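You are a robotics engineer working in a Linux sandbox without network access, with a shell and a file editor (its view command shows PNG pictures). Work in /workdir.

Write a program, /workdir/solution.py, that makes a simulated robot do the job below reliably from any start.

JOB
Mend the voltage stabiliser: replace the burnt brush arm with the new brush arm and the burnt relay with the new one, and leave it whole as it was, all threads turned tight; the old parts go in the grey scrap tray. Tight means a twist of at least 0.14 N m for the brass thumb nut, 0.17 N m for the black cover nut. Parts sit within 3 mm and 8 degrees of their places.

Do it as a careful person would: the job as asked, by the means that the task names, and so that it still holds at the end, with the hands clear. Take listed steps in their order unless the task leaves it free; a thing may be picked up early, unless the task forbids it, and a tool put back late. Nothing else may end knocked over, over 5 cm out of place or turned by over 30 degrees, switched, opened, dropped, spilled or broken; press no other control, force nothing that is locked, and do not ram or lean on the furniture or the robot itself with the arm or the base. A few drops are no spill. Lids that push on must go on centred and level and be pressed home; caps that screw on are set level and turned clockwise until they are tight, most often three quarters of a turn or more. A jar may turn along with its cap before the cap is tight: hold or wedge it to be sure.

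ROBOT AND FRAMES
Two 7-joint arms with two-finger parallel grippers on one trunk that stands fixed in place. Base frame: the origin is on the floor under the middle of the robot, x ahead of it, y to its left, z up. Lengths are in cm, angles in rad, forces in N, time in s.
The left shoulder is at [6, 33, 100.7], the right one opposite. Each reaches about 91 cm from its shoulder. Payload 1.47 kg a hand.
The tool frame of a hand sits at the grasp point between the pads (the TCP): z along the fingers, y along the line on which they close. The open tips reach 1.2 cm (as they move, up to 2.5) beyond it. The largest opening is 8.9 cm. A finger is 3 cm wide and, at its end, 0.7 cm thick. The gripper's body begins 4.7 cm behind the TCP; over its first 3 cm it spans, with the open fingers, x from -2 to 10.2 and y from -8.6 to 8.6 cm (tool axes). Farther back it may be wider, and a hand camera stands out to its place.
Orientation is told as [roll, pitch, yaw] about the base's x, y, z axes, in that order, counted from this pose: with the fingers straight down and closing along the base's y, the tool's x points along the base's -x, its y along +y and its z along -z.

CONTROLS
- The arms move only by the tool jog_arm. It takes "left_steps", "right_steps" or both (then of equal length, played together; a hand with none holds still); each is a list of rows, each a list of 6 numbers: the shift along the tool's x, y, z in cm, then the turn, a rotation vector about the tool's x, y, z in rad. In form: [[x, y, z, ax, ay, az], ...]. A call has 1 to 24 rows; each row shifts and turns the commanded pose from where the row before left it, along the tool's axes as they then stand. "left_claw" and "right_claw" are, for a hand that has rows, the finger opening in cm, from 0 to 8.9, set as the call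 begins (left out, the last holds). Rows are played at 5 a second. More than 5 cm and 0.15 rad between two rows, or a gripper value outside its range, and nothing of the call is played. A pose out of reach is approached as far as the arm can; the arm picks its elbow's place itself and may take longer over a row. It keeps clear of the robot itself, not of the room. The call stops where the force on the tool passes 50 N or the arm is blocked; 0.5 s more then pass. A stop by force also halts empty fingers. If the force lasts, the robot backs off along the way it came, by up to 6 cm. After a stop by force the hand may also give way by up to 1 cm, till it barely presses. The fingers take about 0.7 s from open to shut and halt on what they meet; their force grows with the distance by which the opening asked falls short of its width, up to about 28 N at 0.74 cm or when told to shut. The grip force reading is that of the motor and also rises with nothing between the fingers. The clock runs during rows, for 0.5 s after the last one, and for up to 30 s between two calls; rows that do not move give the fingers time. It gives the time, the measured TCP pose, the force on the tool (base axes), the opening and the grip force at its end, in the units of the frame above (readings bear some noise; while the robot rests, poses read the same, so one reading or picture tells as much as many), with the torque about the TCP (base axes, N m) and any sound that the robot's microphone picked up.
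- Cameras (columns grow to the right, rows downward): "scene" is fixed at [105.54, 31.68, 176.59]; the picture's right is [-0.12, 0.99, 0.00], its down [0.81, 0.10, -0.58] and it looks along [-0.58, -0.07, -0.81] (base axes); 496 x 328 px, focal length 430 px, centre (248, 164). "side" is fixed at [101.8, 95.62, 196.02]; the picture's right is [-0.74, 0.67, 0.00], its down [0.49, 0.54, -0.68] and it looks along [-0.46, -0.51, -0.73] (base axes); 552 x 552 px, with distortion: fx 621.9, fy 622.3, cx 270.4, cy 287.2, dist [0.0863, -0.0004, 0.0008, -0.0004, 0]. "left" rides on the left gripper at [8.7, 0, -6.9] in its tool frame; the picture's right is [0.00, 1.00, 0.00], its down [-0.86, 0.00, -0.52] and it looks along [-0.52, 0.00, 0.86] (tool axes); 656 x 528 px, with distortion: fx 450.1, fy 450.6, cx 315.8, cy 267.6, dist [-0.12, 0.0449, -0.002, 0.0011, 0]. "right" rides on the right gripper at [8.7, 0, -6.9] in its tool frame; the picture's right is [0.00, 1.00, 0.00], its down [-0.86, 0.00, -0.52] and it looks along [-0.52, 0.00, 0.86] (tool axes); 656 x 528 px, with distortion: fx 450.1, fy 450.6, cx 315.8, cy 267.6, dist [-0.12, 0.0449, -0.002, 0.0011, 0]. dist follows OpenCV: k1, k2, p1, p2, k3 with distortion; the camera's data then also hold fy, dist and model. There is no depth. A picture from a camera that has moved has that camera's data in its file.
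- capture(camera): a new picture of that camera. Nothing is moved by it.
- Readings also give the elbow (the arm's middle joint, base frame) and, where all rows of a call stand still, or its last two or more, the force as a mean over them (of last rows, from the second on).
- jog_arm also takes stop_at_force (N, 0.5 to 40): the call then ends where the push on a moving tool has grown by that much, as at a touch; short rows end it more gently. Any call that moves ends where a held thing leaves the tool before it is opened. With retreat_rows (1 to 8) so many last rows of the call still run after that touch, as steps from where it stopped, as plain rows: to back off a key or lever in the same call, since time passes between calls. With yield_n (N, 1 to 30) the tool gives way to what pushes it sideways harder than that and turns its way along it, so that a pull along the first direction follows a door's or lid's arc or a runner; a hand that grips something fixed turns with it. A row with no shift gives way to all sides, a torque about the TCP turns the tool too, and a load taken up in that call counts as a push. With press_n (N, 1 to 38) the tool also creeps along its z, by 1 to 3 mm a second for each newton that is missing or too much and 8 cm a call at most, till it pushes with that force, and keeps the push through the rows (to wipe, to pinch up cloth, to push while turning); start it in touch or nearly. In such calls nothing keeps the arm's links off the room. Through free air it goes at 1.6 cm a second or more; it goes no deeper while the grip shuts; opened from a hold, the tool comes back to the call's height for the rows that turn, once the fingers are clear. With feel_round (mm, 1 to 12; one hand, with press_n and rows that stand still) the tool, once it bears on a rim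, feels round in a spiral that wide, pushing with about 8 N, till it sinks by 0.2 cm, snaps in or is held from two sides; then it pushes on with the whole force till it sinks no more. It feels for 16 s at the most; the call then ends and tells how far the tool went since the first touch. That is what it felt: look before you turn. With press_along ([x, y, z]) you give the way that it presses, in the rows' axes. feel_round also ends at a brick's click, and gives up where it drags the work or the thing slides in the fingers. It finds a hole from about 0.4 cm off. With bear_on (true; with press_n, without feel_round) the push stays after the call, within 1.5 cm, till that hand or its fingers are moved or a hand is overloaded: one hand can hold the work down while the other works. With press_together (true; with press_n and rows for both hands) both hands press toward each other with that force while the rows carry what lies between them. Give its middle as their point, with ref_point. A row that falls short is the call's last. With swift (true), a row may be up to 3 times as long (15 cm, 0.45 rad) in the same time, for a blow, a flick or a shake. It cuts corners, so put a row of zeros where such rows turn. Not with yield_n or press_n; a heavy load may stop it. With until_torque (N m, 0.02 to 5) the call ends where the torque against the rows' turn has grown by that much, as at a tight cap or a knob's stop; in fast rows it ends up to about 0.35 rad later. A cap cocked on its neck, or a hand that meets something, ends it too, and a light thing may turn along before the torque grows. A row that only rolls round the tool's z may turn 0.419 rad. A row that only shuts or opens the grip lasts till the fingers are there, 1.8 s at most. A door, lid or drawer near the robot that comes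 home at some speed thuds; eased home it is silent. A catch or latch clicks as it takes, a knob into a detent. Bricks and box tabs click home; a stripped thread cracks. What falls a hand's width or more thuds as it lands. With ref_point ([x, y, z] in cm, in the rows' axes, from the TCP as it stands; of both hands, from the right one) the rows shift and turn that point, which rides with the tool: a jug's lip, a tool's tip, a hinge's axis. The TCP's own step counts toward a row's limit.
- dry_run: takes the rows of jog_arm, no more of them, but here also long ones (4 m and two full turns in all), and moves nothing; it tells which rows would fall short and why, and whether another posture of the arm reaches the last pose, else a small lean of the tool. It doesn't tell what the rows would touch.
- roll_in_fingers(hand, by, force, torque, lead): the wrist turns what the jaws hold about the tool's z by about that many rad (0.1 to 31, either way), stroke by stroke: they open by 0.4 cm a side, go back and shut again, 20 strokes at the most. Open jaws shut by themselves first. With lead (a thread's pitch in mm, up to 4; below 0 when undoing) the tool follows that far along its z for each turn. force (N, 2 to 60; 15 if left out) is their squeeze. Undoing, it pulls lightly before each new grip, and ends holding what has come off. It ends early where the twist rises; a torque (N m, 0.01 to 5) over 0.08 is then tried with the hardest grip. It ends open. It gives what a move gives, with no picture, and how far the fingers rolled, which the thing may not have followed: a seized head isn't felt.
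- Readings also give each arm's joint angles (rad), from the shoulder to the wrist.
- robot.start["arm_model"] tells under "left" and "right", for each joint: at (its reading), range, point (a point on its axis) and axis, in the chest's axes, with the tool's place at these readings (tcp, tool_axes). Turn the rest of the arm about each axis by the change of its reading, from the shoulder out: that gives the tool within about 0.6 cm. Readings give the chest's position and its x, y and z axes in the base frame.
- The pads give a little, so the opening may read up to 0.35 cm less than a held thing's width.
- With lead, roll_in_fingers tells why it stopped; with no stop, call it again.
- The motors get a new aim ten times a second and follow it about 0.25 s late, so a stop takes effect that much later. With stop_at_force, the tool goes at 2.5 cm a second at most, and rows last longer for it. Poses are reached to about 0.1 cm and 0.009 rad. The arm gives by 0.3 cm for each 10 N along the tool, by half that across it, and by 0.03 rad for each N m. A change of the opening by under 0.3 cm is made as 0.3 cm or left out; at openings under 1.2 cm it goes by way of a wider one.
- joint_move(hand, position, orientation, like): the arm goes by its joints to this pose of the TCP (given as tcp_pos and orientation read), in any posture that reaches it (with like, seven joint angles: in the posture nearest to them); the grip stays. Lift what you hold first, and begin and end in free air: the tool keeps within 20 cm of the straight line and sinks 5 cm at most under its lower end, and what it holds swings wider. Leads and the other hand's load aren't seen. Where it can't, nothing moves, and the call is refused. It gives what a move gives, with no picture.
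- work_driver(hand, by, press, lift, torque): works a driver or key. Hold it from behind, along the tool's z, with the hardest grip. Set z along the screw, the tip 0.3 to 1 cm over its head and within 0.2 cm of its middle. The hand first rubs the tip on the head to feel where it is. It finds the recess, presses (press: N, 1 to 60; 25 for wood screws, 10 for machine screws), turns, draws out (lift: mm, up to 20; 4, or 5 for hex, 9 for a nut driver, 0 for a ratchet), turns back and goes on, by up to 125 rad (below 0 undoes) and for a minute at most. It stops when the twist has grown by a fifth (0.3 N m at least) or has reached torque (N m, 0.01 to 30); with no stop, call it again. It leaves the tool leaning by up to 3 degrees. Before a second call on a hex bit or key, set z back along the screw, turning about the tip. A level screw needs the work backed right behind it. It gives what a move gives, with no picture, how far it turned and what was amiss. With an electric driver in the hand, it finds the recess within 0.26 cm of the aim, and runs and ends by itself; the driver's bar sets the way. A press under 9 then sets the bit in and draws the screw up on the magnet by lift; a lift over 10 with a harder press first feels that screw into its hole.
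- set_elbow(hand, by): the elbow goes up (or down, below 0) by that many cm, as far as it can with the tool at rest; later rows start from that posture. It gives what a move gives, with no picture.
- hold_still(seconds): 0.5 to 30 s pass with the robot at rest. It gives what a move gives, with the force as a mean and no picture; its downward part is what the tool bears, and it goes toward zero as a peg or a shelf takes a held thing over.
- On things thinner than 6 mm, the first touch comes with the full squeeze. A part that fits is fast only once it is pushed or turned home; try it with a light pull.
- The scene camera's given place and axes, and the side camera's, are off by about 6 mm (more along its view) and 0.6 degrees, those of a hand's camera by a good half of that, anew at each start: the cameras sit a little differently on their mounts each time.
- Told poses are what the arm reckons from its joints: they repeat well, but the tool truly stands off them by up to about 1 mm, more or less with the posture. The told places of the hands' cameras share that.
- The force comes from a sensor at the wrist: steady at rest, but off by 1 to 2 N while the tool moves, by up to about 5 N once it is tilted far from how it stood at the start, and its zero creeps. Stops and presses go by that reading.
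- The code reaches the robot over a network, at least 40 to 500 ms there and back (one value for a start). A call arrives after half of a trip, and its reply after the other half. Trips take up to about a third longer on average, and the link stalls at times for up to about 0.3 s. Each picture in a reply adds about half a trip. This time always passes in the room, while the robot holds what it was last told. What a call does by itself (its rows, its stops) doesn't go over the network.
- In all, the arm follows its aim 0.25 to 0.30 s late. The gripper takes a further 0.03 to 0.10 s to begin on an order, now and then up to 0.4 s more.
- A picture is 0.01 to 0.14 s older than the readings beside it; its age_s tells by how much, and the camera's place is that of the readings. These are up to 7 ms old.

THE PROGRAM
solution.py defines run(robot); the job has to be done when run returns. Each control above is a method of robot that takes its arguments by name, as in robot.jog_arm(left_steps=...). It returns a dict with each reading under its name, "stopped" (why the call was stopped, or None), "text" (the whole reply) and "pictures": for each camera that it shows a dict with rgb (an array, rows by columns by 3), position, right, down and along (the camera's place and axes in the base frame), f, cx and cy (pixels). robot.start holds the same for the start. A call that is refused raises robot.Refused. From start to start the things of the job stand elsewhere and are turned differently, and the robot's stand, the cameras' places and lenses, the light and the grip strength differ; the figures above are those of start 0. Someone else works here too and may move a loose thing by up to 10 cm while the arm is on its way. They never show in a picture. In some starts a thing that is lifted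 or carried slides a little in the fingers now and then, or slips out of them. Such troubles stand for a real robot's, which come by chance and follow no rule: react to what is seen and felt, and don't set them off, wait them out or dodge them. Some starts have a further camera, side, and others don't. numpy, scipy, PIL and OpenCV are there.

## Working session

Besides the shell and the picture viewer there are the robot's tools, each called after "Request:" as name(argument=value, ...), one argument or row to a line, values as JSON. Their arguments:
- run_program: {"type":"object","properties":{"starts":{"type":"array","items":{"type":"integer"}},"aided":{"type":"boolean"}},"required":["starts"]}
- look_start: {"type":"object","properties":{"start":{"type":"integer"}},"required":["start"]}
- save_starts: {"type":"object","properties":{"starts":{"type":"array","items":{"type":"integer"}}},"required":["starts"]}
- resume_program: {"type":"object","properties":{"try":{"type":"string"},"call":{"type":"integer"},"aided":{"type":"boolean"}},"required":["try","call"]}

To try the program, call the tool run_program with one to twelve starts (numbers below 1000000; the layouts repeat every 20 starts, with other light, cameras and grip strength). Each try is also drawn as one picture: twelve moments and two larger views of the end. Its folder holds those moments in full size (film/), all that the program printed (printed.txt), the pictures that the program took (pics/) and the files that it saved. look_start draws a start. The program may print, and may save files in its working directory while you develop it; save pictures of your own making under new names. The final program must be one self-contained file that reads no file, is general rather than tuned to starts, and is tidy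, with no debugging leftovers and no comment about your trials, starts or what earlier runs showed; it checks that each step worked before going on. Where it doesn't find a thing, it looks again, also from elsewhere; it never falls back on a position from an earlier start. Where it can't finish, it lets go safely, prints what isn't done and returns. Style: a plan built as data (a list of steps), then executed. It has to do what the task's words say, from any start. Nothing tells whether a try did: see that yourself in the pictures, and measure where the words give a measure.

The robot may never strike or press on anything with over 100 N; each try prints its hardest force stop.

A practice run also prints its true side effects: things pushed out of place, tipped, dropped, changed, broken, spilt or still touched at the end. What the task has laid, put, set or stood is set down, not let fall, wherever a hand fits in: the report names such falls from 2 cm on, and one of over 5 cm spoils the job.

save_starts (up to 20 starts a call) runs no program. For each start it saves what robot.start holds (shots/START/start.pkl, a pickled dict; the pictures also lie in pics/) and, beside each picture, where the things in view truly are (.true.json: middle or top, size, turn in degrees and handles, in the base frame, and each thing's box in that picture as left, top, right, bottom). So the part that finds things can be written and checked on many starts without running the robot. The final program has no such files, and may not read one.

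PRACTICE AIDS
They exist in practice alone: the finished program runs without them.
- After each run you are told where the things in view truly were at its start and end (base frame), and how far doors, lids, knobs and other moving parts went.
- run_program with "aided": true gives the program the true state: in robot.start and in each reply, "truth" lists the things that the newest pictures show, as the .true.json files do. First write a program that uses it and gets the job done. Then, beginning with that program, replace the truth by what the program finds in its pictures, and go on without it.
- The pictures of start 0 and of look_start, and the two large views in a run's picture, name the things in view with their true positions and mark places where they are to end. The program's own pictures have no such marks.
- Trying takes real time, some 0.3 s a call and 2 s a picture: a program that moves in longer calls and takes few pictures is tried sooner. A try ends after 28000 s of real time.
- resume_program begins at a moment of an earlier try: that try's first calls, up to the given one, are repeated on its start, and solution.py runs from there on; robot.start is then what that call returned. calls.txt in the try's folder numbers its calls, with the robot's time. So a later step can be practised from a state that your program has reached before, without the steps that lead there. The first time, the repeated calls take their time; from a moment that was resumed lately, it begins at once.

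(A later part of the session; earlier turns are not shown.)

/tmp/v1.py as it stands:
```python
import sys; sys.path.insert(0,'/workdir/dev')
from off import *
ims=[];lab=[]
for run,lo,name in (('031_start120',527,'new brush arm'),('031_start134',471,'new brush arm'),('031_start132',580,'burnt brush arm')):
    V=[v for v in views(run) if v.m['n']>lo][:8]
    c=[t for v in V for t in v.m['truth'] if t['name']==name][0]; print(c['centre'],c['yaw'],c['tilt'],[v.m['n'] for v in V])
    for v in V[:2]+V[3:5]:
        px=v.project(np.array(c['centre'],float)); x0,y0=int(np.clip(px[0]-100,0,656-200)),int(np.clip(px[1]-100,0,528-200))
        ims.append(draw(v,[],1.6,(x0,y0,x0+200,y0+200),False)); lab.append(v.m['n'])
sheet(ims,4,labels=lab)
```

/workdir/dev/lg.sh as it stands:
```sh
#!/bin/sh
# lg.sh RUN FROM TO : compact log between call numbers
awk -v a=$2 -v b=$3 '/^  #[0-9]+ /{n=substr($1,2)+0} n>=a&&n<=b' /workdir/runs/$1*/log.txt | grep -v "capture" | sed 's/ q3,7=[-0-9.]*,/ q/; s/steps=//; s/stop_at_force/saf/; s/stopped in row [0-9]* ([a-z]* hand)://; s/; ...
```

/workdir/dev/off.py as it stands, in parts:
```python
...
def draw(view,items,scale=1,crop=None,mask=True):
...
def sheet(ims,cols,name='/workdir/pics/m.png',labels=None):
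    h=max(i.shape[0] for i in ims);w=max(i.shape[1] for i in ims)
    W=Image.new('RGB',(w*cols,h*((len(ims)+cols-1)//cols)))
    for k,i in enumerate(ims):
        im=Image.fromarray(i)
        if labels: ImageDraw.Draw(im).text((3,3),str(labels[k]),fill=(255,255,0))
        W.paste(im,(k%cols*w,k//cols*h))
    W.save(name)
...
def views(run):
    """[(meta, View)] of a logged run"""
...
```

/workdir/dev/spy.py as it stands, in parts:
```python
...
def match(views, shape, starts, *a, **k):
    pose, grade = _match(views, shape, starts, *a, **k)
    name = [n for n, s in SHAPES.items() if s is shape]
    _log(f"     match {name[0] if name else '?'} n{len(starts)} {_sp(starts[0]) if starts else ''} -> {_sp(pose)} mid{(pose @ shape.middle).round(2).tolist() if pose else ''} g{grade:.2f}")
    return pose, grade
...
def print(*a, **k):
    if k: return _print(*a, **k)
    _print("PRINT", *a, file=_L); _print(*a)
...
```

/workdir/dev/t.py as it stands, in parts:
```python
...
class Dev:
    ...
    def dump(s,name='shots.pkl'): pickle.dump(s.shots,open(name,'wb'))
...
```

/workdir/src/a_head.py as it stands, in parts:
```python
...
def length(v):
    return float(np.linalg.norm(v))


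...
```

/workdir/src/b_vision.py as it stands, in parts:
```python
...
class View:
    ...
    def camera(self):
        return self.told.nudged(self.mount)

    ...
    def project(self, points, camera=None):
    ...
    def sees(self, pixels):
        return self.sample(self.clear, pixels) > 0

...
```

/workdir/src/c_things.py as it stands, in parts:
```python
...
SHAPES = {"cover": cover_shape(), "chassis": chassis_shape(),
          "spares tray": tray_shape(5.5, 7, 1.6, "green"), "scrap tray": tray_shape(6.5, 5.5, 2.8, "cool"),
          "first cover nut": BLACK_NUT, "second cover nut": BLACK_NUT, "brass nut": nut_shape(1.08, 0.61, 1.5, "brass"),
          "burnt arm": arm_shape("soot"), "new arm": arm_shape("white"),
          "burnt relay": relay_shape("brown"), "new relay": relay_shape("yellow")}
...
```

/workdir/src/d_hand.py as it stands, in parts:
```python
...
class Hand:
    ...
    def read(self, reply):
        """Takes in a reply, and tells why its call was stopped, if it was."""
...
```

```bash
cd /workdir; sed -n 381,720p src/f_job.py
```

```text
    def scrap_pose(self):
        """The tool's pose that lays the part in the hand on a free part of the scrap tray's floor."""
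        hand, relief, tray, shape = self.hand, self.relief(), self.at["scrap tray"], SHAPES[self.held]
        bearing, found = hand.linkage.bearing(tray.p), []
        for tilt in np.radians([0, 12, 24, 36, 46, 55, 63]):
            for twist in (0, np.pi / 2, -np.pi / 2):
                axes = leaning(bearing, tilt, np.pi + twist)
                for shift in lattice(3, 1.0):
                    tool, _ = self.landing(self.held, self.grip, self.grasp, axes, tray @ shift, relief)
                    part = tray.inverse() @ tool @ self.grasp @ shape.points
                    spare = (SHAPES["scrap tray"].high - np.abs(part))[:, :2].min()
                    if spare > 1.2 and part[:, 2].min() < 2.1 and hand.overreach(tool.raised(5)) <= 0.6:
                        crowding = max(3 - length(shift), 0) * 0.15 + max(2.2 - spare, 0)
                        found.append((tilt + 0.2 * abs(twist) + part[:, 2].min() + crowding, tool))
        for _, tool in sorted(found, key=lambda f: f[0]):
            if hand.linkage.ease(tool) > 0.1:
                return tool
        raise Trouble("there is no way into the scrap tray")

    def in_scrap_tray(self, name):
        return (np.abs(self.at["scrap tray"].inverse() @ self.middle(name)) < [6, 5, 3.5]).all()

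    def check_scrapped(self, name):
        """Looks whether a part that has been let go lies in the scrap tray."""
        shape, floor = SHAPES[name], self.at["scrap tray"] @ lattice(5, 0.4, (1.0, 1.4, 2.4))
        views = [self.screened(name, self.look_at(self.middle(name), 14))]
        pose, grade = hunt(views, shape, blobs(views, shape, floor, 4))
        if grade >= GOOD:
            self.at[name] = pose
        if grade < GOOD or not self.in_scrap_tray(name):
            self.locate(name)
        if not self.in_scrap_tray(name):
            raise Trouble(f"the {name} has not stayed in the scrap tray")

    def scrap(self, name):
        """Lays a burnt part in the scrap tray, unless it has come to lie where no hand fits in there."""
        try:
            self.fetch(name)
        except NoGrip:
            if not self.in_scrap_tray(name):
                raise
            return self.work_with(self.left)
        self.check_grasp(self.hand.view())
        self.find("scrap tray", 0.0)
        self.descend(self.scrap_pose().raised(4))
        last = self.at["scrap tray"]
        if not self.sight("scrap tray", self.look(), 13) or self.at["scrap tray"].away(last) > 0.6:
            self.find("scrap tray", 0.0)
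        self.set_down(self.scrap_pose())
        self.check_scrapped(name)
        self.work_with(self.left)

    # ---- putting parts in

    def seating(self, name, grip, grasp, relief, care):
        """The tool's pose that has a part on its seat, if there is room for the hand."""
        turns = np.arange(0, 2 * np.pi, np.pi / 6) if SHAPES[name].period == 0 else [0.0]
        tools = sorted((self.seat(name).turned(turn) @ grasp.inverse() for turn in turns), key=self.strain)
        return next((tool for tool in tools if self.fits(tool, grip, relief, care)), None)

    def seat_grip(self, name, part, worst):
        """The best grip with which an upright part can be taken from a pose and seated, if there is one."""
        relief, seats = self.relief(without=name), [self.seat(name)] * bool(SHAPES[name].period)
        options = self.choices(name, part, *seats, worst=worst) if part.tilt < 0.3 or name == "cover" else ()
        return next((grip for grip in options if self.seating(name, grip, grip.pose.inverse(), relief, 1.0)), None)

    def fetch_for_seat(self, name):
        """Gets a part into the hand in a grip with which it can be seated, and gives the tool's pose for that."""
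        for _ in range(8):
            if self.held != name:
                self.find(name)
            if self.held == name or name in self.fitted:
                self.fetch(name)
                relief = self.relief()
                planned = self.seating(name, self.grip, self.grasp, relief, 0.7)
                planned = planned or self.seating(name, self.grip, self.grasp, relief, 0.0)
                if planned:
                    return planned
                self.park()
                continue
            grip = self.seat_grip(name, self.at[name], 4.4)
            if grip:
                self.take(name, grip)
            else:
                self.stand_up(name)
        raise Trouble(f"the {name} cannot be held the right way")

    def present(self, name):
        """Brings a part to just above its seat. Gives the tool's pose with the part seated."""
        hand, entry = self.hand, 8.8 if name == "cover" else SEATS[name].entry
        if not self.held and "cover" not in self.astray and self.at["cover"].away(self.at["chassis"]) > 15:
            self.find("chassis")
        elif not self.held and name != "cover":
            self.find("cover")
        planned = self.fetch_for_seat(name)
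        seated = self.seat(name).inverse() @ planned @ self.grasp
        self.travel(planned.raised(entry + 1.4))
        if name != "cover" and not self.sight(self.casing(), self.look(), 13):
            self.find("chassis")
        self.descend((self.seat(name) @ seated @ self.grasp.inverse()).raised(entry + 1.4))
        view = hand.view()
        self.check_grasp(view)
        if name != "cover":
            self.sight(self.casing(), view.hide(view.tool @ self.grasp @ SHAPES[name].points))
        goal = self.seat(name) @ seated @ self.grasp.inverse()
        hand.move(goal.raised(entry + 0.5), pace=0.5)
        hand.settle(goal.raised(entry + 0.5))
        hand.tare()
        return goal

    def thread_on(self, goal, depth):
        """Lowers a part over its studs, feeling round where it catches. Tells whether it got to within a depth."""
        hand = self.hand
        for _ in range(3):
            hand.feel(hand.pose.at_height(goal.p[2] - 0.4), 3.5, 0.12 if hand.pose.p[2] < goal.p[2] + 3 else 0.25)
            for options in ({}, {"feel_round": 4}):
                caught = hand.pose.p[2]
                if caught - goal.p[2] < depth:
                    return hand.pose.away(goal) < 0.6
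                hand.press(7, 0.4 if options else 1, **options)
                if hand.pose.p[2] < caught - 0.3:
                    break
            else:
                return False
            hand.ease_off()
        return hand.pose.p[2] - goal.p[2] < depth and hand.pose.away(goal) < 0.6

    def leave_fitted(self, name):
        self.let_go()
        self.fitted.add(name)
        self.at[name] = self.seat(name)

    def proud(self, name):
        """How much higher a fitted part stands than it does when home, as the finger tips feel it."""
        top = self.seat(name) @ (SHAPES[name].high * UP)
        return self.touch(top, self.seat(name).yaw) - top[2]

    def put_on(self, name):
        """Puts the cover over its studs, or the brush arm over its stud and pin."""
        hand = self.hand
        goal = self.present(name)
        if not self.thread_on(goal, 0.35 if name == "cover" else 1.2):
            raise Trouble(f"the {name} does not go over its stud")
        hub = hand.pose @ self.grasp
        for turn in (0.07, -0.07, 0.14, -0.14, None):
            if hand.pose.p[2] - goal.p[2] < 0.35:
                return self.leave_fitted(name)
            if turn is None:
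                raise Trouble(f"the {name} does not go over its pin")
            hand.move((hub.turned(turn) @ self.grasp.inverse()).raised(0.3))
            hand.feel(hand.pose.at_height(goal.p[2] - 0.4), 4)

    def screw_on(self, name):
        """Puts a nut on its stud and turns it tight."""
        hand = self.hand
        if name in self.fitted:
            self.locate(name)
        if name not in self.fitted:
            goal = self.present(name)
            if not self.thread_on(goal, SEATS[name].entry - 0.3):
                raise Trouble(f"the {name} does not go over its stud")
            self.leave_fitted(name)
            hand.move(hand.pose.raised(2.5))
        grip = self.nut_grip(name, -STROKE)
        self.reach(name, grip._replace(pose=grip.pose.raised(0.4)))
        for stroke in range(10):
            if stroke:
                self.wind_back(name, grip, -STROKE, max(0.45 - 0.08 * stroke, 0.05))
            self.shut_on(name, grip)
            hand.jog([hand.rise(-0.1)] * (stroke == 0))
            risen = hand.roll(STROKE - hand.twist, PITCH, until_torque=0.12)
            hand.claw(grip.opening)
            if risen and stroke > 2:
                break
        self.wind_back(name, grip, 0.0, 0.05)
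        for _ in range(3):
            reply = self.robot.roll_in_fingers(hand="left", by=12, force=28, torque=TWISTS[name], lead=10 * PITCH)
            if "torque asked" in (hand.read(reply) or ""):
                break
            self.wind_back(name, grip, 0.0, 0.05)
        else:
            self.take_off(name)
            self.astray.add(name)
            raise Trouble(f"the {name} does not get tight")
        if self.proud(name) > 0.25:
            self.fetch(name)
            raise Trouble(f"the {name} is tight before it is down")

    def plug_in(self, name):
        """Puts a relay's blades into the socket and presses it home."""
        hand = self.hand
        if name in self.fitted and not self.held:
            self.find(name)
        else:
            goal = self.present(name)
            hand.feel(goal, 3, 0.1)
            for reach in (2, 4, 4):
                if hand.pose.p[2] - goal.p[2] > 0.6:
                    hand.press(8, 0.4, feel_round=reach)
                    hand.ease_off()
            if hand.pose.p[2] - goal.p[2] > 0.68:
                raise Trouble(f"the {name} does not find its slots")
            hand.bear(36, goal.p[2] - 0.2)
            hand.relax()
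            self.leave_fitted(name)
        if self.proud(name) > 0.15:
            hand.tare()
            hand.bear(40)
            hand.relax()
            if self.proud(name) > 0.22:
                self.fetch(name)
                raise Trouble(f"the {name} is not home")

    # ---- the stabiliser as a whole

    def slide(self, goal):
        """Draws the closed stabiliser over the bench by its handle."""
        hand, grip = self.hand, next(self.choices("cover", self.at["cover"], worst=1), HANDLES[0])
        self.reach("cover", grip)
        self.shut_on("cover", grip)
        start = hand.pose
        hand.jog([hand.rise(0.3), STILL])
        hand.feel(start.shifted((goal.p - self.at["cover"].p) * [1, 1, 0]).raised(0.3), 32, 0.3)
        hand.jog([hand.rise(-0.3), STILL])
        hand.claw(grip.opening)
        self.update("cover", self.at["cover"].shifted((hand.pose.p - start.p) * [1, 1, 0]))
        self.find("cover")
        if self.at["cover"].away(goal) > 1:
            raise Trouble("the stabiliser did not slide to its place")

    def make_room(self):
        """Draws the stabiliser within reach if it is not, and chooses a place for its cover."""
        hand = self.hand
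        self.find("cover")
        cover = self.at["cover"]
        tools = [pointing_down(*(cover @ p)) for p in ([7, 4, 16], [-7, -4, 16], [0, 0, 24])]
        shift = max((hand.within_reach(tool).p - tool.p for tool in tools), key=length)
        if shift.any():
            self.home = self.home or cover
            self.slide(cover.shifted(shift + 0.7 * unit(shift)))
        self.choose_cover_place()

    def choose_cover_place(self):
        places = self.free_places("cover", block((-8.6, 8.6), (-6.1, 6.1), (0,), 2))
        if not places:
            raise Trouble("there is no free place for the cover")
        self.reserved["cover"] = places[0]

    def put_back(self):
        if self.home:
            self.find("cover")
            self.slide(self.home)

    def recover(self, needed=None):
        """Frees both hands after a trouble, but for a part that is still needed, and notes one that has slipped."""
        hand, name = self.hand, self.held
        width, hand.load = hand.load, 0.0
        hand.relax()
        hand.jog([STILL] * 3)
        if name and (hand.opening < 0.4 or name in self.fitted):
            self.held = None
            if name not in self.fitted:
                self.at[name] = hand.pose @ self.grasp
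                self.astray.add(name)
            hand.claw(self.grip.opening)
        elif name:
            hand.load = hand.opening
            self.grip = self.grip._replace(width=width)
        hand.feel(hand.within_reach(hand.pose.raised(3)), 15, 0.5)
        if self.holding_down:
            self.stand_by(hand.pose)
            self.release_chassis()
        if hand.swivel > 0.9:
            self.straighten()
        self.doubts += 1
        if self.held and (name != needed or self.doubts > 1 or hand is self.right):
            self.park()
            self.astray.add(name)
        self.work_with(self.left)

    def withdraw(self):
        """Takes the empty hand away from the bench."""
        if self.held:
            self.park()
        self.travel(self.rest(self.hand), 8.9)


PLAN = [
    ("survey",),
    ("calibrate",),
    ("find_spares",),
    ("make_room",),
    ("take_off", "first cover nut"),
    ("take_off", "second cover nut"),
    ("take_off", "cover"),
    ("inspect",),
    ("take_off", "brass nut"),
    ("scrap", "burnt arm"),
    ("put_on", "new arm"),
    ("screw_on", "brass nut"),
    ("scrap", "burnt relay"),
    ("plug_in", "new relay"),
    ("put_on", "cover"),
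    ("screw_on", "first cover nut"),
    ("screw_on", "second cover nut"),
    ("put_back",),
    ("withdraw",),
]
TRIES = 6


def attempt(job, step, *names):
    """Runs a step until it works. Gives None, or the last trouble."""
    trouble = None
    for _ in range(TRIES):
        try:
            if trouble:
                print(f"Trying again, because {trouble}.")
                job.recover(*names)
            if isinstance(trouble, NoGrip):
                job.clear_round(trouble.part)
            getattr(job, step)(*names)
            return None
        except Exception as caught:
            trouble = caught
    return trouble


def run(robot):
    job = Job(robot)
    for index, step in enumerate(PLAN):
        trouble = attempt(job, *step)
        if trouble:
            print(f"Stopped: {trouble}. Not done:", "; ".join(" ".join(s).replace("_", " ") for s in PLAN[index:]))
            attempt(job, "recover")
            attempt(job, "withdraw")
            return
    print("The stabiliser is mended and closed.")
```

```bash
cd /workdir; cat dev/v2.py; cat dev/off.py; cat dev/v1.py; grep -n "match \(new\|burnt\) arm n\(8\|20\)" runs/045_start338/log.txt | cut -c1-170 | head -40
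```

```text
# the close looks of `locate`, replayed with and without masking what stands in front
exec(open('/workdir/dev/off.py').read())
import re,copy
from multiprocessing import Pool
TN={'brass nut':'brass thumb nut','burnt arm':'burnt brush arm','new arm':'new brush arm','burnt relay':'burnt relay','new relay':'new relay','first cover nut':'black cover nut'}
def front(view,at,fitted,place):
    for other in FIXTURES:
        frame=at[other].inverse(); part,eye=frame@place,frame@view.camera.p
        for solid in SHAPES[other].solids:
            near=np.clip(part,solid.min(0),solid.max(0))
            if (eye-near)@(near-part)>0: view.hide(at[other]@solid)
    return view
def one(f):
    run=f.split('/')[-2]; L=open(f).read().split('\n'); T={}; grp=[]; caps=[]; cases=[]; out=[]
    for l in L+['  #0 t0 end']:
        m=re.match(r'\s+TRUE (.*?) (-?[\d.]+) (-?[\d.]+) (-?[\d.]+) (-?[\d.]+) (\d+)$',l)
        if m: T.setdefault(m.group(1),[]).append(np.array([float(m.group(k)) for k in (2,3,4)]))
        m=re.match(r'\s+match (.*?) n(\d+) .* mid\[(.*)\] g([\d.]+)',l)
        if m: grp.append((m.group(1),int(m.group(2)),np.array(eval(m.group(3))),float(m.group(4))))
        if l.startswith('  #'):
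            g=[x for x in grp if x[1] in (7,8) and x[0] in TN]
            if g and grp[0][1] in (7,8):
                name,_,p,gr=max(g,key=lambda x:x[3])
                cases.append((name,p,gr,caps[-3:],[t for t in T.get(TN[name],[])[-3:]]))
            grp=[]
            if 'capture' in l: caps.append(int(l.split()[0][1:]))
    if not cases: return []
    try: V={v.m['n']:v for v in views(run)}
    except Exception as e: return [f'{run} {e!r}']
    for name,p,gr,ns,ts in cases:
        if gr>0.75 and any(length(p-t)<1.2 for t in ts) and hash(ns[0])%2: continue
        if any(n not in V for n in ns): continue
        shape=SHAPES[name]; res=[]
        for mask in (0,1):
            vs=[]
            for n in ns:
                v=copy.copy(V[n]); v.clear=v.clear.copy(); vs.append(front(v,v.m['at'],v.m['fitted'],p) if mask else v)
            pose,grade=hunt(vs,shape,p+NEARBY)
            res.append('%.2f'%grade+('*' if pose and any(length(pose@shape.middle-t)<0.9 for t in ts) else ' '))
        out.append(f"{'T' if any(length(p-t)<1.2 for t in ts) else 'F'} {name:16} {run[:3]}_{run[9:]} {ns[0]} was {gr:.2f} -> {res[0]} {res[1]}")
    return out
with Pool(4) as P: R=sum(P.map(one,sorted(glob.glob('/workdir/runs/03[3-9]*/log.txt')+glob.glob('/workdir/runs/04*/log.txt')),1),[])
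print('\n'.join(sorted(R)))
import pickle,time,glob,sys,json
for f in sorted(glob.glob('/workdir/src/?_*.py')): exec(compile(open(f).read(),f,'exec'))
from PIL import Image,ImageDraw
np.set_printoptions(precision=3,suppress=True,linewidth=160)
def load(run): return pickle.load(open(f'/workdir/runs/{run}/shots.pkl','rb'))
import types
def gain_of(d,cam):
    j=json.load(open(f'{d}/pics/000_{cam}.json')); rgb=np.array(Image.open(f'{d}/pics/000_{cam}.png').convert('RGB'))
    v=View({**j,'rgb':rgb}); cam_in_tool=Pose([8.7,0,-6.9],np.array([[0,1,0],[-.857,0,-.516],[-.516,0,.857]]).T); tool=v.told@cam_in_tool.inverse()
    return finger_gain(v.hide_fingers(tool,8.89))
def mkview(s,mount=None,run='007_start0'):
    h=s['cam']; st=s['state']
    if h not in('left','right'): return room_view(s['pic'])
    v=View(s['pic'],mount,gain_of('/workdir/runs/'+run,h))
    return v.hide_fingers(Pose(st[h+'_tcp_pos'],Rotation.from_euler('xyz',st[h+'_orientation']).as_matrix()@DOWN),st[h+'_width'])
def tru(shots,name):
    for s in shots:
        for t in s['truth'] or []:
            if t['name']==name: return t
def draw(view,items,scale=1,crop=None,mask=True):
    im=np.clip(view.rgb,0,255).astype(np.uint8).copy()
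    if mask: im[view.clear==0]=im[view.clear==0]//2+np.array([0,0,60],np.uint8)
    x0,y0=0,0
    if crop is not None:
        if np.isscalar(crop):
            o,p=items[0]; c=view.project(p@o.points.mean(0)); x0,y0=int(np.clip(c[0]-crop/2,0,max(0,im.shape[1]-crop))),int(np.clip(c[1]-crop/2,0,max(0,im.shape[0]-crop))); crop=(x0,y0,x0+crop,y0+crop)
        x0,y0=crop[:2]; im=im[crop[1]:crop[3],crop[0]:crop[2]]
    im=cv2.resize(im,None,fx=scale,fy=scale,interpolation=cv2.INTER_CUBIC if scale>=1 else cv2.INTER_AREA)
    for o,p in items:
        if p is None: continue
        px=view.project(p@o.points)[o.shown(view,p)]
        for x,y in (px-[x0,y0]+0.5)*scale-0.5: cv2.circle(im,(int(round(x)),int(round(y))),1 if scale>1.5 else 0,(0,255,255),-1)
    return im
def sheet(ims,cols,name='/workdir/pics/m.png',labels=None):
    h=max(i.shape[0] for i in ims);w=max(i.shape[1] for i in ims)
    W=Image.new('RGB',(w*cols,h*((len(ims)+cols-1)//cols)))
    for k,i in enumerate(ims):
        im=Image.fromarray(i)
        if labels: ImageDraw.Draw(im).text((3,3),str(labels[k]),fill=(255,255,0))
        W.paste(im,(k%cols*w,k//cols*h))
    W.save(name)
def sp(p): return 'None' if p is None else f"({p.p[0]:.2f},{p.p[1]:.2f},{p.p[2]:.2f} y{np.degrees(p.yaw):.1f} t{np.degrees(p.tilt):.1f})"
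def views(run):
    """[(meta, View)] of a logged run"""
    d=glob.glob(f'/workdir/runs/{run}')[0]; M=pickle.load(open(d+'/views.pkl','rb')); out=[]
    J=[(f,json.load(open(f))) for f in sorted(glob.glob(d+'/pics/*.json'),key=lambda f:int(f.split('/')[-1].split('_')[0])) if 'true' not in f and '/000_' not in f]
    k=0; G={}
    for m in M:
        while not (J[k][0].endswith(m['cam']+'.json') and np.allclose(J[k][1]['position'],m['pic']['position'],atol=0.006)): k+=1
        rgb=np.array(Image.open(J[k][0][:-4]+'png').convert('RGB')); k+=1
        if m['lens']:
            v=View({**m['pic'],'rgb':rgb},m['mount'],(m['gain'] if 'gain' in m else gain_of(d,m['cam']))); v.hide_fingers(v.told@LENS.inverse(),m['opening'])
        else: v=room_view({**m['pic'],'rgb':rgb})
        m['at']={k_:Pose(*p) for k_,p in m['at'].items()}; m['grasp']=m['grasp'] and Pose(*m['grasp'])
        v.m=m; out.append(v)
    return out
def parts(view,marks,pose):
    px=view.project(pose@marks.points); c=view.sees(px)&marks.shown(view,pose); v=view.materials(marks.cue,px)
    return {k:(round(float(v[(marks.cue==k)&c].mean()),2) if ((marks.cue==k)&c).any() else None,int(((marks.cue==k)&c).sum())) for k in sorted(set(marks.cue))}
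def chroma(c):
    t=c.sum()+40; return f"[{t-40:3.0f} w{(c[0]-c[1])/t:+.3f} y{(c[1]-c[2])/t:+.3f}]"

def fitgeom(views,make,g,pose,free=(0,1,5),reaches=(6,4,3,2,2),calibrate=False,fixed=()):
    from scipy.optimize import least_squares
    keys=[k for k in g if k not in fixed]; free=list(free); g=dict(g)
    for reach in reaches:
        o=make(**g); tr=[trace(v,o,pose,reach) for v in views]; n=len(o.points)
        def un(x):
            gg={**g,**{k:g[k]+d for k,d in zip(keys,x)}}
            st=np.zeros(6); st[free]=x[len(keys):len(keys)+len(free)]
            return gg,pose.nudged(st)
        def res(x):
            gg,p=un(x); pts=make(**gg).points
            if len(pts)!=n: pts=o.points
            return np.concatenate([w*np.sum(nn*(v.project(p@pts[i],v.told.nudged(v.mount+(x[-6:] if calibrate else 0)))-f),1) for v,(i,f,nn,w) in zip(views,tr)]+[x*0.5])
        r=least_squares(res,np.zeros(len(keys)+len(free)+6*calibrate),loss='cauchy',f_scale=max(.4,reach/6),diff_step=None)
        g,pose=un(r.x)
        if calibrate: views[0].mount+=r.x[-6:]
    return {k:round(float(v),3) for k,v in g.items()},pose,np.median(np.abs(r.fun))
NAMES={'voltage stabiliser':'chassis','new brush arm':'new arm','red steel cover':'cover','new relay':'new relay','brass thumb nut':'brass nut','black cover nut':'first cover nut','burnt brush arm':'burnt arm','burnt relay':'burnt relay','green spares tray':'spares tray','grey scrap tray':'scrap tray'}
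def truths(v):
    out=[]
    for t in v.m['truth'] or []:
        if t['name'] in NAMES and 'centre' in t and t['tilt']<3:
            n=NAMES[t['name']]; c=true_centre(n); R=rot_z(np.radians(t['yaw']))
            out.append((n,Pose(np.array(t['centre'])-R@c,R)))
    return out
def hidden(v):
    if v.m['held']: v.hide(v.tool@v.m['grasp']@SHAPES[v.m['held']].points)
    return v
def ortho(v,frame,z,xr,yr,s=28):
    xs,ys=np.arange(xr[0],xr[1],1/s),np.arange(yr[1],yr[0],-1/s)
    P=np.dstack([*np.meshgrid(xs,ys),np.full((len(ys),len(xs)),z)])
    px=v.project(frame@P).astype(np.float32)
    im=np.clip(cv2.remap(v.rgb,px,None,cv2.INTER_CUBIC)*1.15,0,255).astype(np.uint8)
    for x in range(int(np.ceil(xr[0])),int(xr[1])+1):
        for y in range(int(np.ceil(yr[0])),int(yr[1])+1):
            cv2.circle(im,(int((x-xr[0])*s),int((yr[1]-y)*s)),2 if x%5==0 and y%5==0 else 1,(255,0,255) if x==0 or y==0 else (0,255,255),-1)
    return im
def true_centre(n):
    P=SHAPES[n].points; return (P.min(0)+P.max(0))/2
# show the views of a logged run between two call numbers
exec(open('/workdir/dev/off.py').read())
V=[v for v in views(sys.argv[1]) if int(sys.argv[2])<=v.m['n']<=int(sys.argv[3])]
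s=float(sys.argv[4]) if len(sys.argv)>4 else 0.6
sheet([draw(v,[],s,mask=False) for v in V],3,labels=[v.m['n'] for v in V])
for v in V: print(v.m['n'],[(t['name'],t.get('centre'),t.get('yaw'),t.get('tilt')) for t in v.m['truth'] or [] if len(sys.argv)>5 and sys.argv[5] in t['name']])
27:     match burnt arm n20 (49.09,-4.38,76.74 y150.0 t0.0) -> (48.75,-4.77,76.47 y140.6 t9.1) mid[47.63, -3.85, 77.21] g0.86
28:     match burnt arm n8 (48.75,-4.77,76.47 y140.6 t9.1) -> (48.75,-4.77,76.47 y140.6 t9.1) mid[47.63, -3.85, 77.21] g0.86
36:     match burnt arm n8 (48.75,-4.77,76.47 y140.6 t9.1) -> (48.85,-4.89,77.44 y140.6 t171.6) mid[47.62, -3.87, 77.17] g0.86
147:     match burnt arm n20 (48.74,-20.77,75.94 y130.0 t0.0) -> (48.77,-20.68,75.94 y129.2 t12.3) mid[47.86, -19.6, 76.76] g0.92
148:     match burnt arm n8 (48.77,-20.68,75.94 y129.2 t12.3) -> (48.77,-20.68,75.94 y129.2 t12.3) mid[47.86, -19.6, 76.76] g0.92
163:     match new arm n20 (41.95,46.73,76.69 y170.0 t0.0) -> (41.77,46.28,77.23 y160.4 t172.3) mid[40.28, 46.85, 76.9] g0.77
164:     match new arm n8 (41.77,46.28,77.23 y160.4 t172.3) -> (41.77,46.28,77.23 y160.4 t172.3) mid[40.28, 46.85, 76.9] g0.78
172:     match new arm n8 (41.77,46.28,77.23 y160.4 t172.3) -> (41.77,46.28,77.00 y159.7 t171.1) mid[40.26, 46.84, 76.75] g0.88
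207:     match new arm n20 (49.46,41.33,83.09 y-30.0 t0.0) -> (40.03,47.92,76.77 y-154.1 t90.5) mid[39.93, 47.42, 78.31] g0.35
208:     match new arm n8 (40.03,47.92,76.77 y-154.1 t90.5) -> (39.82,46.93,79.85 y-6.4 t90.0) mid[39.93, 47.42, 78.3] g0.37
216:     match new arm n8 (39.82,46.93,79.85 y-6.4 t90.0) -> (39.99,47.86,76.87 y-66.1 t90.9) mid[39.97, 47.34, 78.41] g0.20
218:     match new arm n8 (39.82,47.51,76.82 y-33.0 t90.0) -> (40.16,46.57,76.82 y-65.2 t90.0) mid[39.99, 47.04, 78.37] g0.66
254:     match new arm n20 (40.49,45.18,76.34 y110.0 t0.0) -> (40.62,45.44,76.12 y110.8 t7.6) mid[40.08, 46.81, 76.81] g0.89
255:     match new arm n8 (40.62,45.44,76.12 y110.8 t7.6) -> (40.62,45.44,76.12 y110.8 t7.6) mid[40.08, 46.81, 76.81] g0.89
263:     match new arm n8 (40.62,45.44,76.12 y110.8 t7.6) -> (40.61,45.29,77.02 y110.5 t171.4) mid[40.06, 46.8, 76.76] g0.80
296:     match new arm n20 (49.38,40.86,83.09 y-10.0 t0.0) -> (39.40,47.50,76.70 y-49.9 t93.8) mid[39.96, 47.28, 78.21] g0.32
297:     match new arm n8 (39.40,47.50,76.70 y-49.9 t93.8) -> (39.57,47.24,79.90 y121.7 t94.0) mid[39.98, 47.25, 78.33] g0.35
305:     match new arm n8 (39.57,47.24,79.90 y121.7 t94.0) -> (39.62,47.12,80.13 y117.6 t93.8) mid[40.04, 47.17, 78.55] g0.27
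307:     match new arm n8 (40.14,47.90,76.91 y-2.4 t90.0) -> (40.24,47.82,76.73 y-79.2 t92.3) mid[40.13, 47.27, 78.26] g0.30
318:     match new arm n20 (50.18,40.06,81.74 y-10.0 t0.0) -> (50.35,42.21,81.45 y-94.1 t97.8) mid[50.74, 40.63, 81.38] g0.27
319:     match new arm n8 (50.35,42.21,81.45 y-94.1 t97.8) -> (50.36,42.20,81.42 y-94.2 t97.7) mid[50.74, 40.61, 81.35] g0.26
328:     match new arm n20 (40.11,48.94,77.14 y-90.0 t0.0) -> (39.89,47.53,76.89 y165.0 t89.9) mid[40.08, 47.07, 78.44] g0.61
329:     match new arm n8 (39.89,47.53,76.89 y165.0 t89.9) -> (40.27,46.59,76.87 y134.3 t90.4) mid[40.08, 47.07, 78.42] g0.71
337:     match new arm n8 (40.27,46.59,76.87 y134.3 t90.4) -> (39.93,47.54,79.94 y141.0 t90.0) mid[40.11, 47.08, 78.39] g0.64
339:     match new arm n8 (39.92,47.55,76.85 y-26.4 t90.1) -> (39.93,47.54,79.94 y140.6 t90.0) mid[40.11, 47.08, 78.39] g0.64
385:     match new arm n20 (50.06,40.38,81.74 y-20.0 t0.0) -> (40.55,45.65,76.94 y110.9 t177.3) mid[40.02, 47.11, 76.47] g0.82
386:     match new arm n8 (40.55,45.65,76.94 y110.9 t177.3) -> (40.55,45.65,76.94 y110.9 t177.3) mid[40.02, 47.11, 76.47] g0.82
394:     match new arm n8 (40.55,45.65,76.94 y110.9 t177.3) -> (40.53,45.67,76.94 y110.9 t179.1) mid[39.99, 47.12, 76.45] g0.80
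421:     match new arm n20 (62.29,48.93,77.64 y-20.0 t0.0) -> (51.77,63.67,76.82 y-145.3 t88.0) mid[50.78, 62.38, 76.81] g0.78
422:     match new arm n8 (51.77,63.67,76.82 y-145.3 t88.0) -> (51.77,63.67,76.83 y-145.3 t88.1) mid[50.78, 62.38, 76.81] g0.78
430:     match new arm n8 (51.77,63.67,76.83 y-145.3 t88.1) -> (51.74,63.69,76.78 y-145.1 t90.1) mid[50.76, 62.39, 76.76] g0.82
460:     match new arm n20 (41.49,47.97,76.29 y-160.0 t0.0) -> (41.67,47.88,77.17 y-161.6 t172.3) mid[40.14, 47.4, 76.87] g0.85
461:     match new arm n8 (41.67,47.88,77.17 y-161.6 t172.3) -> (41.67,47.88,77.17 y-161.6 t172.3) mid[40.14, 47.4, 76.87] g0.85
469:     match new arm n8 (41.67,47.88,77.17 y-161.6 t172.3) -> (41.67,47.87,77.08 y-162.0 t171.9) mid[40.14, 47.39, 76.8] g0.78
502:     match new arm n20 (42.65,34.07,81.74 y-100.0 t0.0) -> (39.86,47.34,76.89 y-17.4 t90.1) mid[40.08, 46.89, 78.44] g0.63
503:     match new arm n8 (39.86,47.34,76.89 y-17.4 t90.1) -> (39.87,47.34,80.00 y149.8 t90.1) mid[40.08, 46.89, 78.45] g0.67
511:     match new arm n8 (39.87,47.34,80.00 y149.8 t90.1) -> (39.88,47.36,79.93 y-116.1 t89.9) mid[40.1, 46.9, 78.38] g0.80
565:     match new arm n20 (49.47,40.95,83.09 y-30.0 t0.0) -> (40.67,45.33,77.00 y110.7 t177.1) mid[40.14, 46.79, 76.5] g0.88
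566:     match new arm n8 (40.67,45.33,77.00 y110.7 t177.1) -> (40.67,45.33,76.99 y110.7 t177.2) mid[40.14, 46.79, 76.5] g0.89
574:     match new arm n8 (40.67,45.33,76.99 y110.7 t177.2) -> (40.66,45.32,76.91 y110.4 t179.5) mid[40.12, 46.77, 76.42] g0.81
```

```bash
cd /workdir; sh dev/lg.sh 045_start338 355 400 170
```

```text
 #355 t692.8 set_down>feel 24:[-0.02,0.03,2.81] saf=3.0 > p[47.54,-19.22,80.71] F[-0.1,-0.3,0.8] Tz0.01 w1.6 q0.363 STOP 
 #356 t693.8 let_go>claw 1:[0] claw=2.2 > p[47.54,-19.23,80.7] F[-0.1,-0.36,0.37] Tz0.01 w2.23 q0.363 
 #357 t695.2 travel>move 4:[-0.02,-0.01,-3.66] > p[47.47,-19.2,84.4] F[0.0,-0.2,0.1] Tz0.0 w2.23 q0.346 
 #358 t696.7 look_at>travel 4:[-0.03,-0.07,-7.5,0,0,-0.35] claw=7.0 > p[47.54,-19.14,91.89] F[0.4,-0.4,0.3] Tz0.0 w7.0 q0.632 
 TRUE burnt brush arm 47.8 -19.7 77.0 130.0 9
 TRUE grey scrap tray 46.6 -17.4 77.4 -92.0 0
 match burnt arm n20 (48.74,-20.77,75.94 y130.0 t0.0) -> (48.77,-20.68,75.94 y129.2 t12.3) mid[47.86, -19.6, 76.76] g0.92
 match burnt arm n8 (48.77,-20.68,75.94 y129.2 t12.3) -> (48.77,-20.68,75.94 y129.2 t12.3) mid[47.86, -19.6, 76.76] g0.92
STEP 10 ('put_on', 'new arm') call 359 t696.7 level 75.94
 #360 t702.3 look_at>travel 22:[5.48,-52.38,-3.13,0,0,-1.27] claw=7.0 > p[49.73,37.26,94.95] F[-0.3,-0.6,0.1] Tz0.0 w7.0 q0.56 
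 match chassis n5 (49.99,37.19,75.94 y-110.4 t0.0) -> (50.01,37.18,75.94 y-110.3 t0.0) mid[50.01, 37.18, 76.36] g0.88
 #362 t704.5 look_at>travel 7:[0.08,-13.8,-4.0,0,0,-0.17] claw=7.0 > p[39.91,46.87,99.02] F[-0.1,-0.6,-0.1] Tz0.02 w7.0 q0.319 
 #364 t708.5 look_at>travel 16:[0.01,-0.12,0.1,0,0,2.0] claw=7.0 > p[39.98,47.04,98.91] F[-0.1,-0.5,0.3] Tz0.0 w7.0 q-1.553 
 #366 t714.1 look_at>travel 24:[-0.05,0.03,-0.05,0,0,-3.31] claw=7.0 > p[39.95,47.04,98.88] F[-0.3,-0.5,0.0] Tz0.0 w7.0 q1.531 
 #367 t715.9 look_at>travel 6:[0,-0.02,-0.01,0,0,-0.69] claw=7.0 > p[40.01,47.07,98.88] F[0.0,-0.7,0.0] Tz0.01 w7.0 q2.142 
 match chassis n5 (50.01,37.18,75.94 y-110.3 t0.0) -> (49.99,37.14,75.94 y-110.3 t0.0) mid[49.99, 37.14, 76.36] g0.59
 match chassis n9 (48.45,37.95,75.94 y-140.3 t0.0) -> (53.89,39.48,75.94 y9.6 t0.0) mid[53.89, 39.48, 76.36] g0.25
 match chassis n5 (53.89,39.48,75.94 y9.6 t0.0) -> (53.89,39.48,75.94 y9.6 t0.0) mid[53.89, 39.48, 76.36] g0.25
 match new arm n20 (41.95,46.73,76.69 y170.0 t0.0) -> (41.77,46.28,77.23 y160.4 t172.3) mid[40.28, 46.85, 76.9] g0.77
 match new arm n8 (41.77,46.28,77.23 y160.4 t172.3) -> (41.77,46.28,77.23 y160.4 t172.3) mid[40.28, 46.85, 76.9] g0.78
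 cpu 2.7
 #369 t720.4 look_at>travel 5:[-0.18,-0.17,9.98] claw=7.0 > p[40.07,46.9,88.86] F[0.0,-0.3,0.2] Tz0.01 w7.0 q2.168 
 #371 t724.3 look_at>travel 16:[-0.06,0.03,-0.02,0,0,2.0] claw=7.0 > p[40.15,46.82,88.88] F[0.0,-0.7,0.1] Tz0.01 w7.0 q0.332 
 #373 t728.3 look_at>travel 16:[0.04,-0.04,-0.04,0,0,2.0] claw=7.0 > p[40.17,46.86,88.87] F[-0.2,-0.9,0.3] Tz0.01 w7.0 q-1.578 
 match new arm n8 (41.77,46.28,77.23 y160.4 t172.3) -> (41.77,46.28,77.00 y159.7 t171.1) mid[40.26, 46.84, 76.75] g0.88
 cpu 3.8
 #375 t737.6 descend>travel 24:[0.44,-0.21,3.13,-0.11,0.09,-3.35] claw=2.7 > p[40.27,46.72,85.69] F[0.2,-0.6,-0.1] Tz0.02 w2.68 q1.281 
 #376 t739.2 descend>travel 5:[0.52,-0.29,2.53,-0.01,-0.04,-0.56] claw=2.7 > p[40.31,46.71,83.1] F[0.4,-0.5,-0.1] Tz0.03 w2.68 q1.719 
 #377 t740.2 descend>feel 2:[0.21,0.06,0.78] saf=7 > p[40.35,46.74,82.35] F[0.3,-0.5,-0.1] Tz0.05 w2.68 q1.709 
 match new arm n5 (41.77,46.28,77.00 y159.7 t171.1) -> (41.78,46.30,77.00 y159.6 t171.1) mid[40.28, 46.86, 76.75] g0.75
 #379 t741.4 reach>move 2:[0.05,0.03,-0.02] > p[40.33,46.85,82.35] F[0.5,-0.8,-0.2] Tz0.04 w2.68 q1.707 
 #380 t743.9 reach>feel 9:[0.92,-0.06,3.23] saf=6 > p[40.36,46.72,78.99] F[0.6,-0.6,-0.3] Tz0.03 w2.68 q1.719 
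 #381 t744.7 reach>settle 1:[0.07,0.05,-0.02] > p[40.32,46.82,78.98] F[0.7,-0.3,-0.2] Tz0.01 w2.68 q1.679 
 #382 t745.5 reach>settle 1:[0,-0.02,-0.01,0,0.01,0.0] > p[40.25,46.79,78.99] F[0.3,-0.6,-0.2] Tz0.04 w2.68 q1.712 
 #383 t746.5 shut_on>claw 1:[0] claw=0.0 > p[40.25,46.8,78.99] F[0.22,-0.59,-0.15] Tz0.03 w1.63 q1.712 
 TRUE new brush arm 40.1 46.9 76.6 159.0 9
 match new arm n4 (41.78,46.29,77.01 y159.7 t170.9) -> (41.82,46.28,77.02 y159.7 t171.5) mid[40.31, 46.84, 76.76] g0.54
 #385 t748.1 lift_out>feel 4:[-0.33,0.01,-1.15] saf=9 > p[40.25,46.8,80.17] F[0.4,-0.8,-0.1] Tz0.03 w1.6 q1.707 
 cpu 2.5
 #386 t756.0 descend>travel 24:[0.79,-0.42,-1.56,-0.29,-0.41,3.2] > p[39.33,48.68,80.73] F[2.4,-0.3,-1.1] Tz-0.24 w1.6 q-1.894 
 #387 t757.9 descend>travel 6:[-0.12,-0.02,-0.43,-0.09,0.14,0.67] > p[39.11,49.13,80.83] F[2.4,-0.4,-0.9] Tz-0.28 w1.6 q-2.51 
 #388 t759.1 set_down>tare 3:[0] > p[39.1,49.12,80.83] F[2.43,-0.47,-1.01] Tz-0.27 w1.6 q-2.51 
 #389 t760.9 set_down>feel 6:[-1.51,0.01,0.77,0.01,0,0.0] saf=4 > p[39.12,49.01,79.17] F[2.5,-0.4,-1.1] Tz-0.27 w1.6 q-2.534 
 #390 t762.7 set_down>feel 24:[-2.58,0.01,1.15,-0.01,0,-0.0] saf=3.0 > p[39.1,49.01,78.71] F[2.4,-0.1,-0.7] Tz-0.27 w1.6 q-2.538 STOP 
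 #391 t763.8 let_go>claw 1:[0] claw=2.7 > p[39.1,49.01,78.71] F[2.4,-0.11,-0.87] Tz-0.27 w2.71 q-2.538 
 #392 t765.0 travel>move 3:[1.75,-0.01,-0.81] > p[39.13,48.98,80.62] F[2.3,-0.1,-1.3] Tz-0.29 w2.71 q-2.524 
 #393 t768.3 look_at>travel 13:[10.44,4.17,-12.97,0.56,-0.93,-1.1] claw=7.0 > p[39.95,47.03,98.9] F[0.1,-0.4,0.4] Tz0.01 w7.03 q-1.016 
 TRUE new brush arm 40.0 46.8 78.4 -69.0 90
 #395 t772.2 look_at>travel 16:[0.06,0.04,-0.07,0,0,2.0] claw=7.0 > p[39.92,46.96,98.91] F[-0.2,-0.6,0.4] Tz0.01 w7.03 q-2.756 
 #397 t777.8 look_at>travel 24:[-0.01,0.04,-0.01,0,0,-3.31] claw=7.0 > p[39.96,46.92,98.88] F[0.1,-0.5,0.3] Tz0.0 w7.03 q0.11 
 #398 t779.6 look_at>travel 6:[-0.01,-0.01,0,0,0,-0.69] claw=7.0 > p[39.91,46.93,98.88] F[-0.1,-0.8,-0.1] Tz0.01 w7.03 q0.709 
 match chassis n5 (49.99,37.14,75.94 y-110.3 t0.0) -> (49.97,37.19,75.94 y-110.1 t0.0) mid[49.97, 37.19, 76.36] g0.56
 match chassis n9 (49.99,37.91,75.94 y-110.3 t0.0) -> (49.97,37.19,75.94 y-110.1 t0.0) mid[49.97, 37.19, 76.36] g0.32
 match chassis n5 (49.97,37.19,75.94 y-110.1 t0.0) -> (49.97,37.19,75.94 y-110.1 t0.0) mid[49.97, 37.19, 76.36] g0.32
 match new arm n20 (49.46,41.33,83.09 y-30.0 t0.0) -> (40.03,47.92,76.77 y-154.1 t90.5) mid[39.93, 47.42, 78.31] g0.35
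 match new arm n8 (40.03,47.92,76.77 y-154.1 t90.5) -> (39.82,46.93,79.85 y-6.4 t90.0) mid[39.93, 47.42, 78.3] g0.37
 cpu 2.7
 #400 t784.1 look_at>travel 5:[0.5,0.06,8.59,0,0,-0.01] claw=7.0 > p[39.75,47.47,90.31] F[0.1,-0.9,0.3] Tz0.02 w7.03 q0.663 
```

```bash
cd /workdir; cat > /tmp/a.py <<'E'
exec(open('/workdir/dev/off.py').read())
V={v.m['n']:v for v in views('045_start338')}
print(sorted(V)[:80])
shape=SHAPES['new arm']
ims=[];labs=[]
for ns,p in (((370,372,374),[40.26,46.84,76.75]),):
  for n in ns:
    v=V[n]; c=v.project(np.array(p)); x0,y0=int(c[0]-90),int(c[1]-90)
    ims.append(draw(v,[],2.2,(x0,y0,x0+180,y0+180),mask=False)); labs.append(n)
sheet(ims,3,labels=labs)
E
python /tmp/a.py; grep -n "TRUE new brush\|TRUE burnt brush" runs/045_start338/log.txt | head -30
```

```text
[271, 273, 276, 278, 280, 282, 286, 289, 296, 308, 312, 314, 320, 333, 336, 343, 345, 348, 350, 359, 361, 363, 365, 368, 370, 372, 374, 378, 384, 394, 396, 399, 401, 403, 405, 409, 414, 427, 429, 432, 434, 436, 438, 442, 446, 456, 458, 461, 463, 465, 467, 469, 471, 474, 476, 478, 481, 483, 485, 487, 490, 493, 495, 497, 504, 513, 515, 518, 520, 522, 524, 526, 531, 540, 542, 545, 547, 549, 551, 553]
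8:       TRUE new brush arm 43.4 -2.3 77.6 -76.0 0
14:       TRUE burnt brush arm 47.4 -3.8 77.0 141.0 9
89:       TRUE new brush arm 43.4 -2.3 77.6 -77.0 0
104:       TRUE new brush arm 40.1 46.9 76.6 160.0 9
117:       TRUE burnt brush arm 47.7 -4.0 77.0 139.0 9
122:       TRUE burnt brush arm 47.3 -3.8 77.4 140.0 9
130:       TRUE burnt brush arm 46.7 -17.4 88.1 128.0 25
134:       TRUE burnt brush arm 45.8 -15.4 81.6 128.0 25
145:       TRUE burnt brush arm 47.8 -19.7 77.0 130.0 9
185:       TRUE new brush arm 40.1 46.9 76.6 159.0 9
198:       TRUE new brush arm 40.0 46.8 78.4 -69.0 90
230:       TRUE new brush arm 40.0 46.8 78.5 -160.0 90
245:       TRUE new brush arm 39.9 46.8 76.6 111.0 9
274:       TRUE new brush arm 39.9 46.9 76.6 110.0 9
287:       TRUE new brush arm 40.1 46.8 78.4 -69.0 90
365:       TRUE new brush arm 40.0 46.8 78.5 -159.0 90
376:       TRUE new brush arm 39.9 47.1 76.8 111.0 180
415:       TRUE new brush arm 50.4 62.6 76.8 -145.0 90
438:       TRUE new brush arm 50.5 62.6 76.8 -145.0 90
449:       TRUE new brush arm 40.0 47.4 76.6 -162.0 9
493:       TRUE new brush arm 40.1 46.7 78.4 -65.0 90
536:       TRUE new brush arm 40.1 46.7 78.5 25.0 90
551:       TRUE new brush arm 40.0 46.8 76.8 111.0 180
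```

View /workdir/pics/m.png

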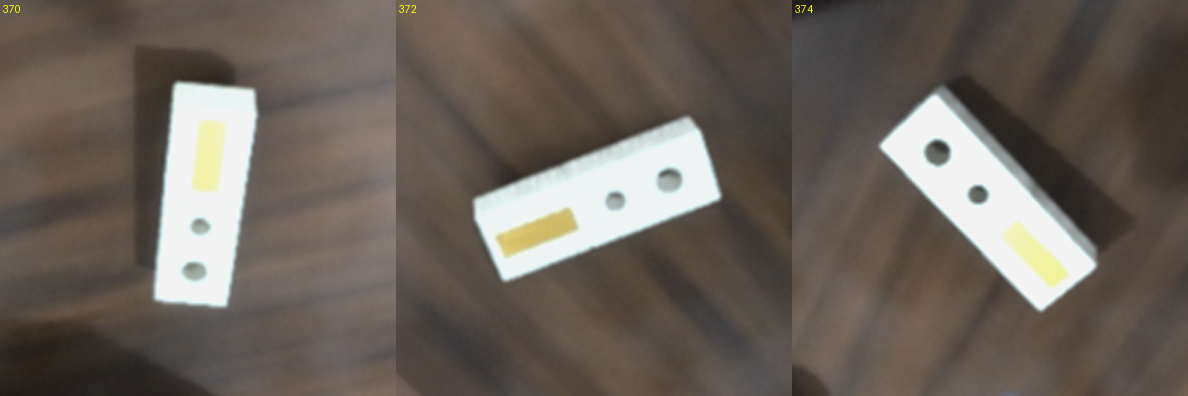

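```bash
cd /workdir; cat > dev/v3.py <<'E'
# the close looks at brush arms: which face is up, by several rules
exec(open('/workdir/dev/off.py').read())
import re,copy
from multiprocessing import Pool
TN={'burnt arm':'burnt brush arm','new arm':'new brush arm'}
def one(f):
    run=f.split('/')[-2]; L=open(f).read().split('\n'); T={}; grp=[]; caps=[]; cases=[]; out=[]
    for l in L+['  #0 t0 end']:
        m=re.match(r'\s+TRUE (.*?) (-?[\d.]+) (-?[\d.]+) (-?[\d.]+) (-?[\d.]+) (\d+)$',l)
        if m: T[m.group(1)]=[float(m.group(k)) for k in (2,3,4,5,6)]
        m=re.match(r'\s+match (.*?) n(\d+) .* mid\[(.*)\] g([\d.]+)',l)
        if m: grp.append((m.group(1),int(m.group(2)),np.array(eval(m.group(3))),float(m.group(4))))
        if l.startswith('  #') or l.startswith(' #'):
            g=[x for x in grp if x[1] in (7,8) and x[0] in TN]
            if g:
                name,_,p,gr=max(g,key=lambda x:x[3])
                t=T.get(TN[name])
                if t and length(p-t[:3])<1.2: cases.append((name,p,gr,caps[-3:] if 'check_scr' not in last else caps[-1:],t))
            grp=[]
            if 'capture' in l: caps.append(int(l.split()[0][1:])); last=l
    if not cases: return []
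    try: V={v.m['n']:v for v in views(run)}
    except Exception as e: return []
    res=[]
    for name,p,gr,ns,t in cases:
        if any(n not in V for n in ns): continue
        vs=[V[n] for n in ns if V[n].sees(V[n].project(p[None]))[0] and length(V[n].camera.p-p)<36]
        if vs: res.append((run,name,p,gr,ns,t,[({**v.m['pic'],'rgb':None},v.m['n']) for v in vs]))
    return res
if __name__=='__main__':
    with Pool(4) as P: R=sum(P.map(one,sorted(glob.glob('/workdir/runs/02[5-9]*/log.txt')+glob.glob('/workdir/runs/0[34]*/log.txt')),1),[])
    pickle.dump(R,open('/tmp/armcases.pkl','wb'))
    print(len(R))
    from collections import Counter
    print(Counter((r[1],int(r[5][4]),len(r[6])) for r in R))
E
grep -m3 -n capture runs/045_start338/log.txt | cut -c1-150; time python dev/v3.py
```

```text
6:  #271 t527.5 look>view capture camera=left ->   
19:  #273 t531.5 look>view capture camera=left ->   
22:  #276 t538.9 look>view capture camera=left ->   
156
Counter({('new arm', 90, 3): 35, ('burnt arm', 9, 3): 35, ('new arm', 9, 3): 24, ('new arm', 180, 3): 13, ('burnt arm', 97, 3): 8, ('new arm', 1, 3): 6, ('burnt arm', 1, 3): 6, ('new arm', 100, 3): 4, ('burnt arm', 180, 3): 4, ('new arm', 0, 3): 4, ('burnt arm', 35, 3): 2, ('burnt arm', 31, 3): 2, ('burnt arm', 90, 3): 2, ('burnt arm', 2, 3): 2, ('burnt arm', 0, 3): 2, ('new arm', 34, 3): 2, ('new arm', 31, 3): 2, ('new arm', 180, 1): 1, ('burnt arm', 9, 2): 1, ('new arm', 90, 1): 1})
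real	0m43.419s
user	1m13.475s
sys	0m11.013s
```

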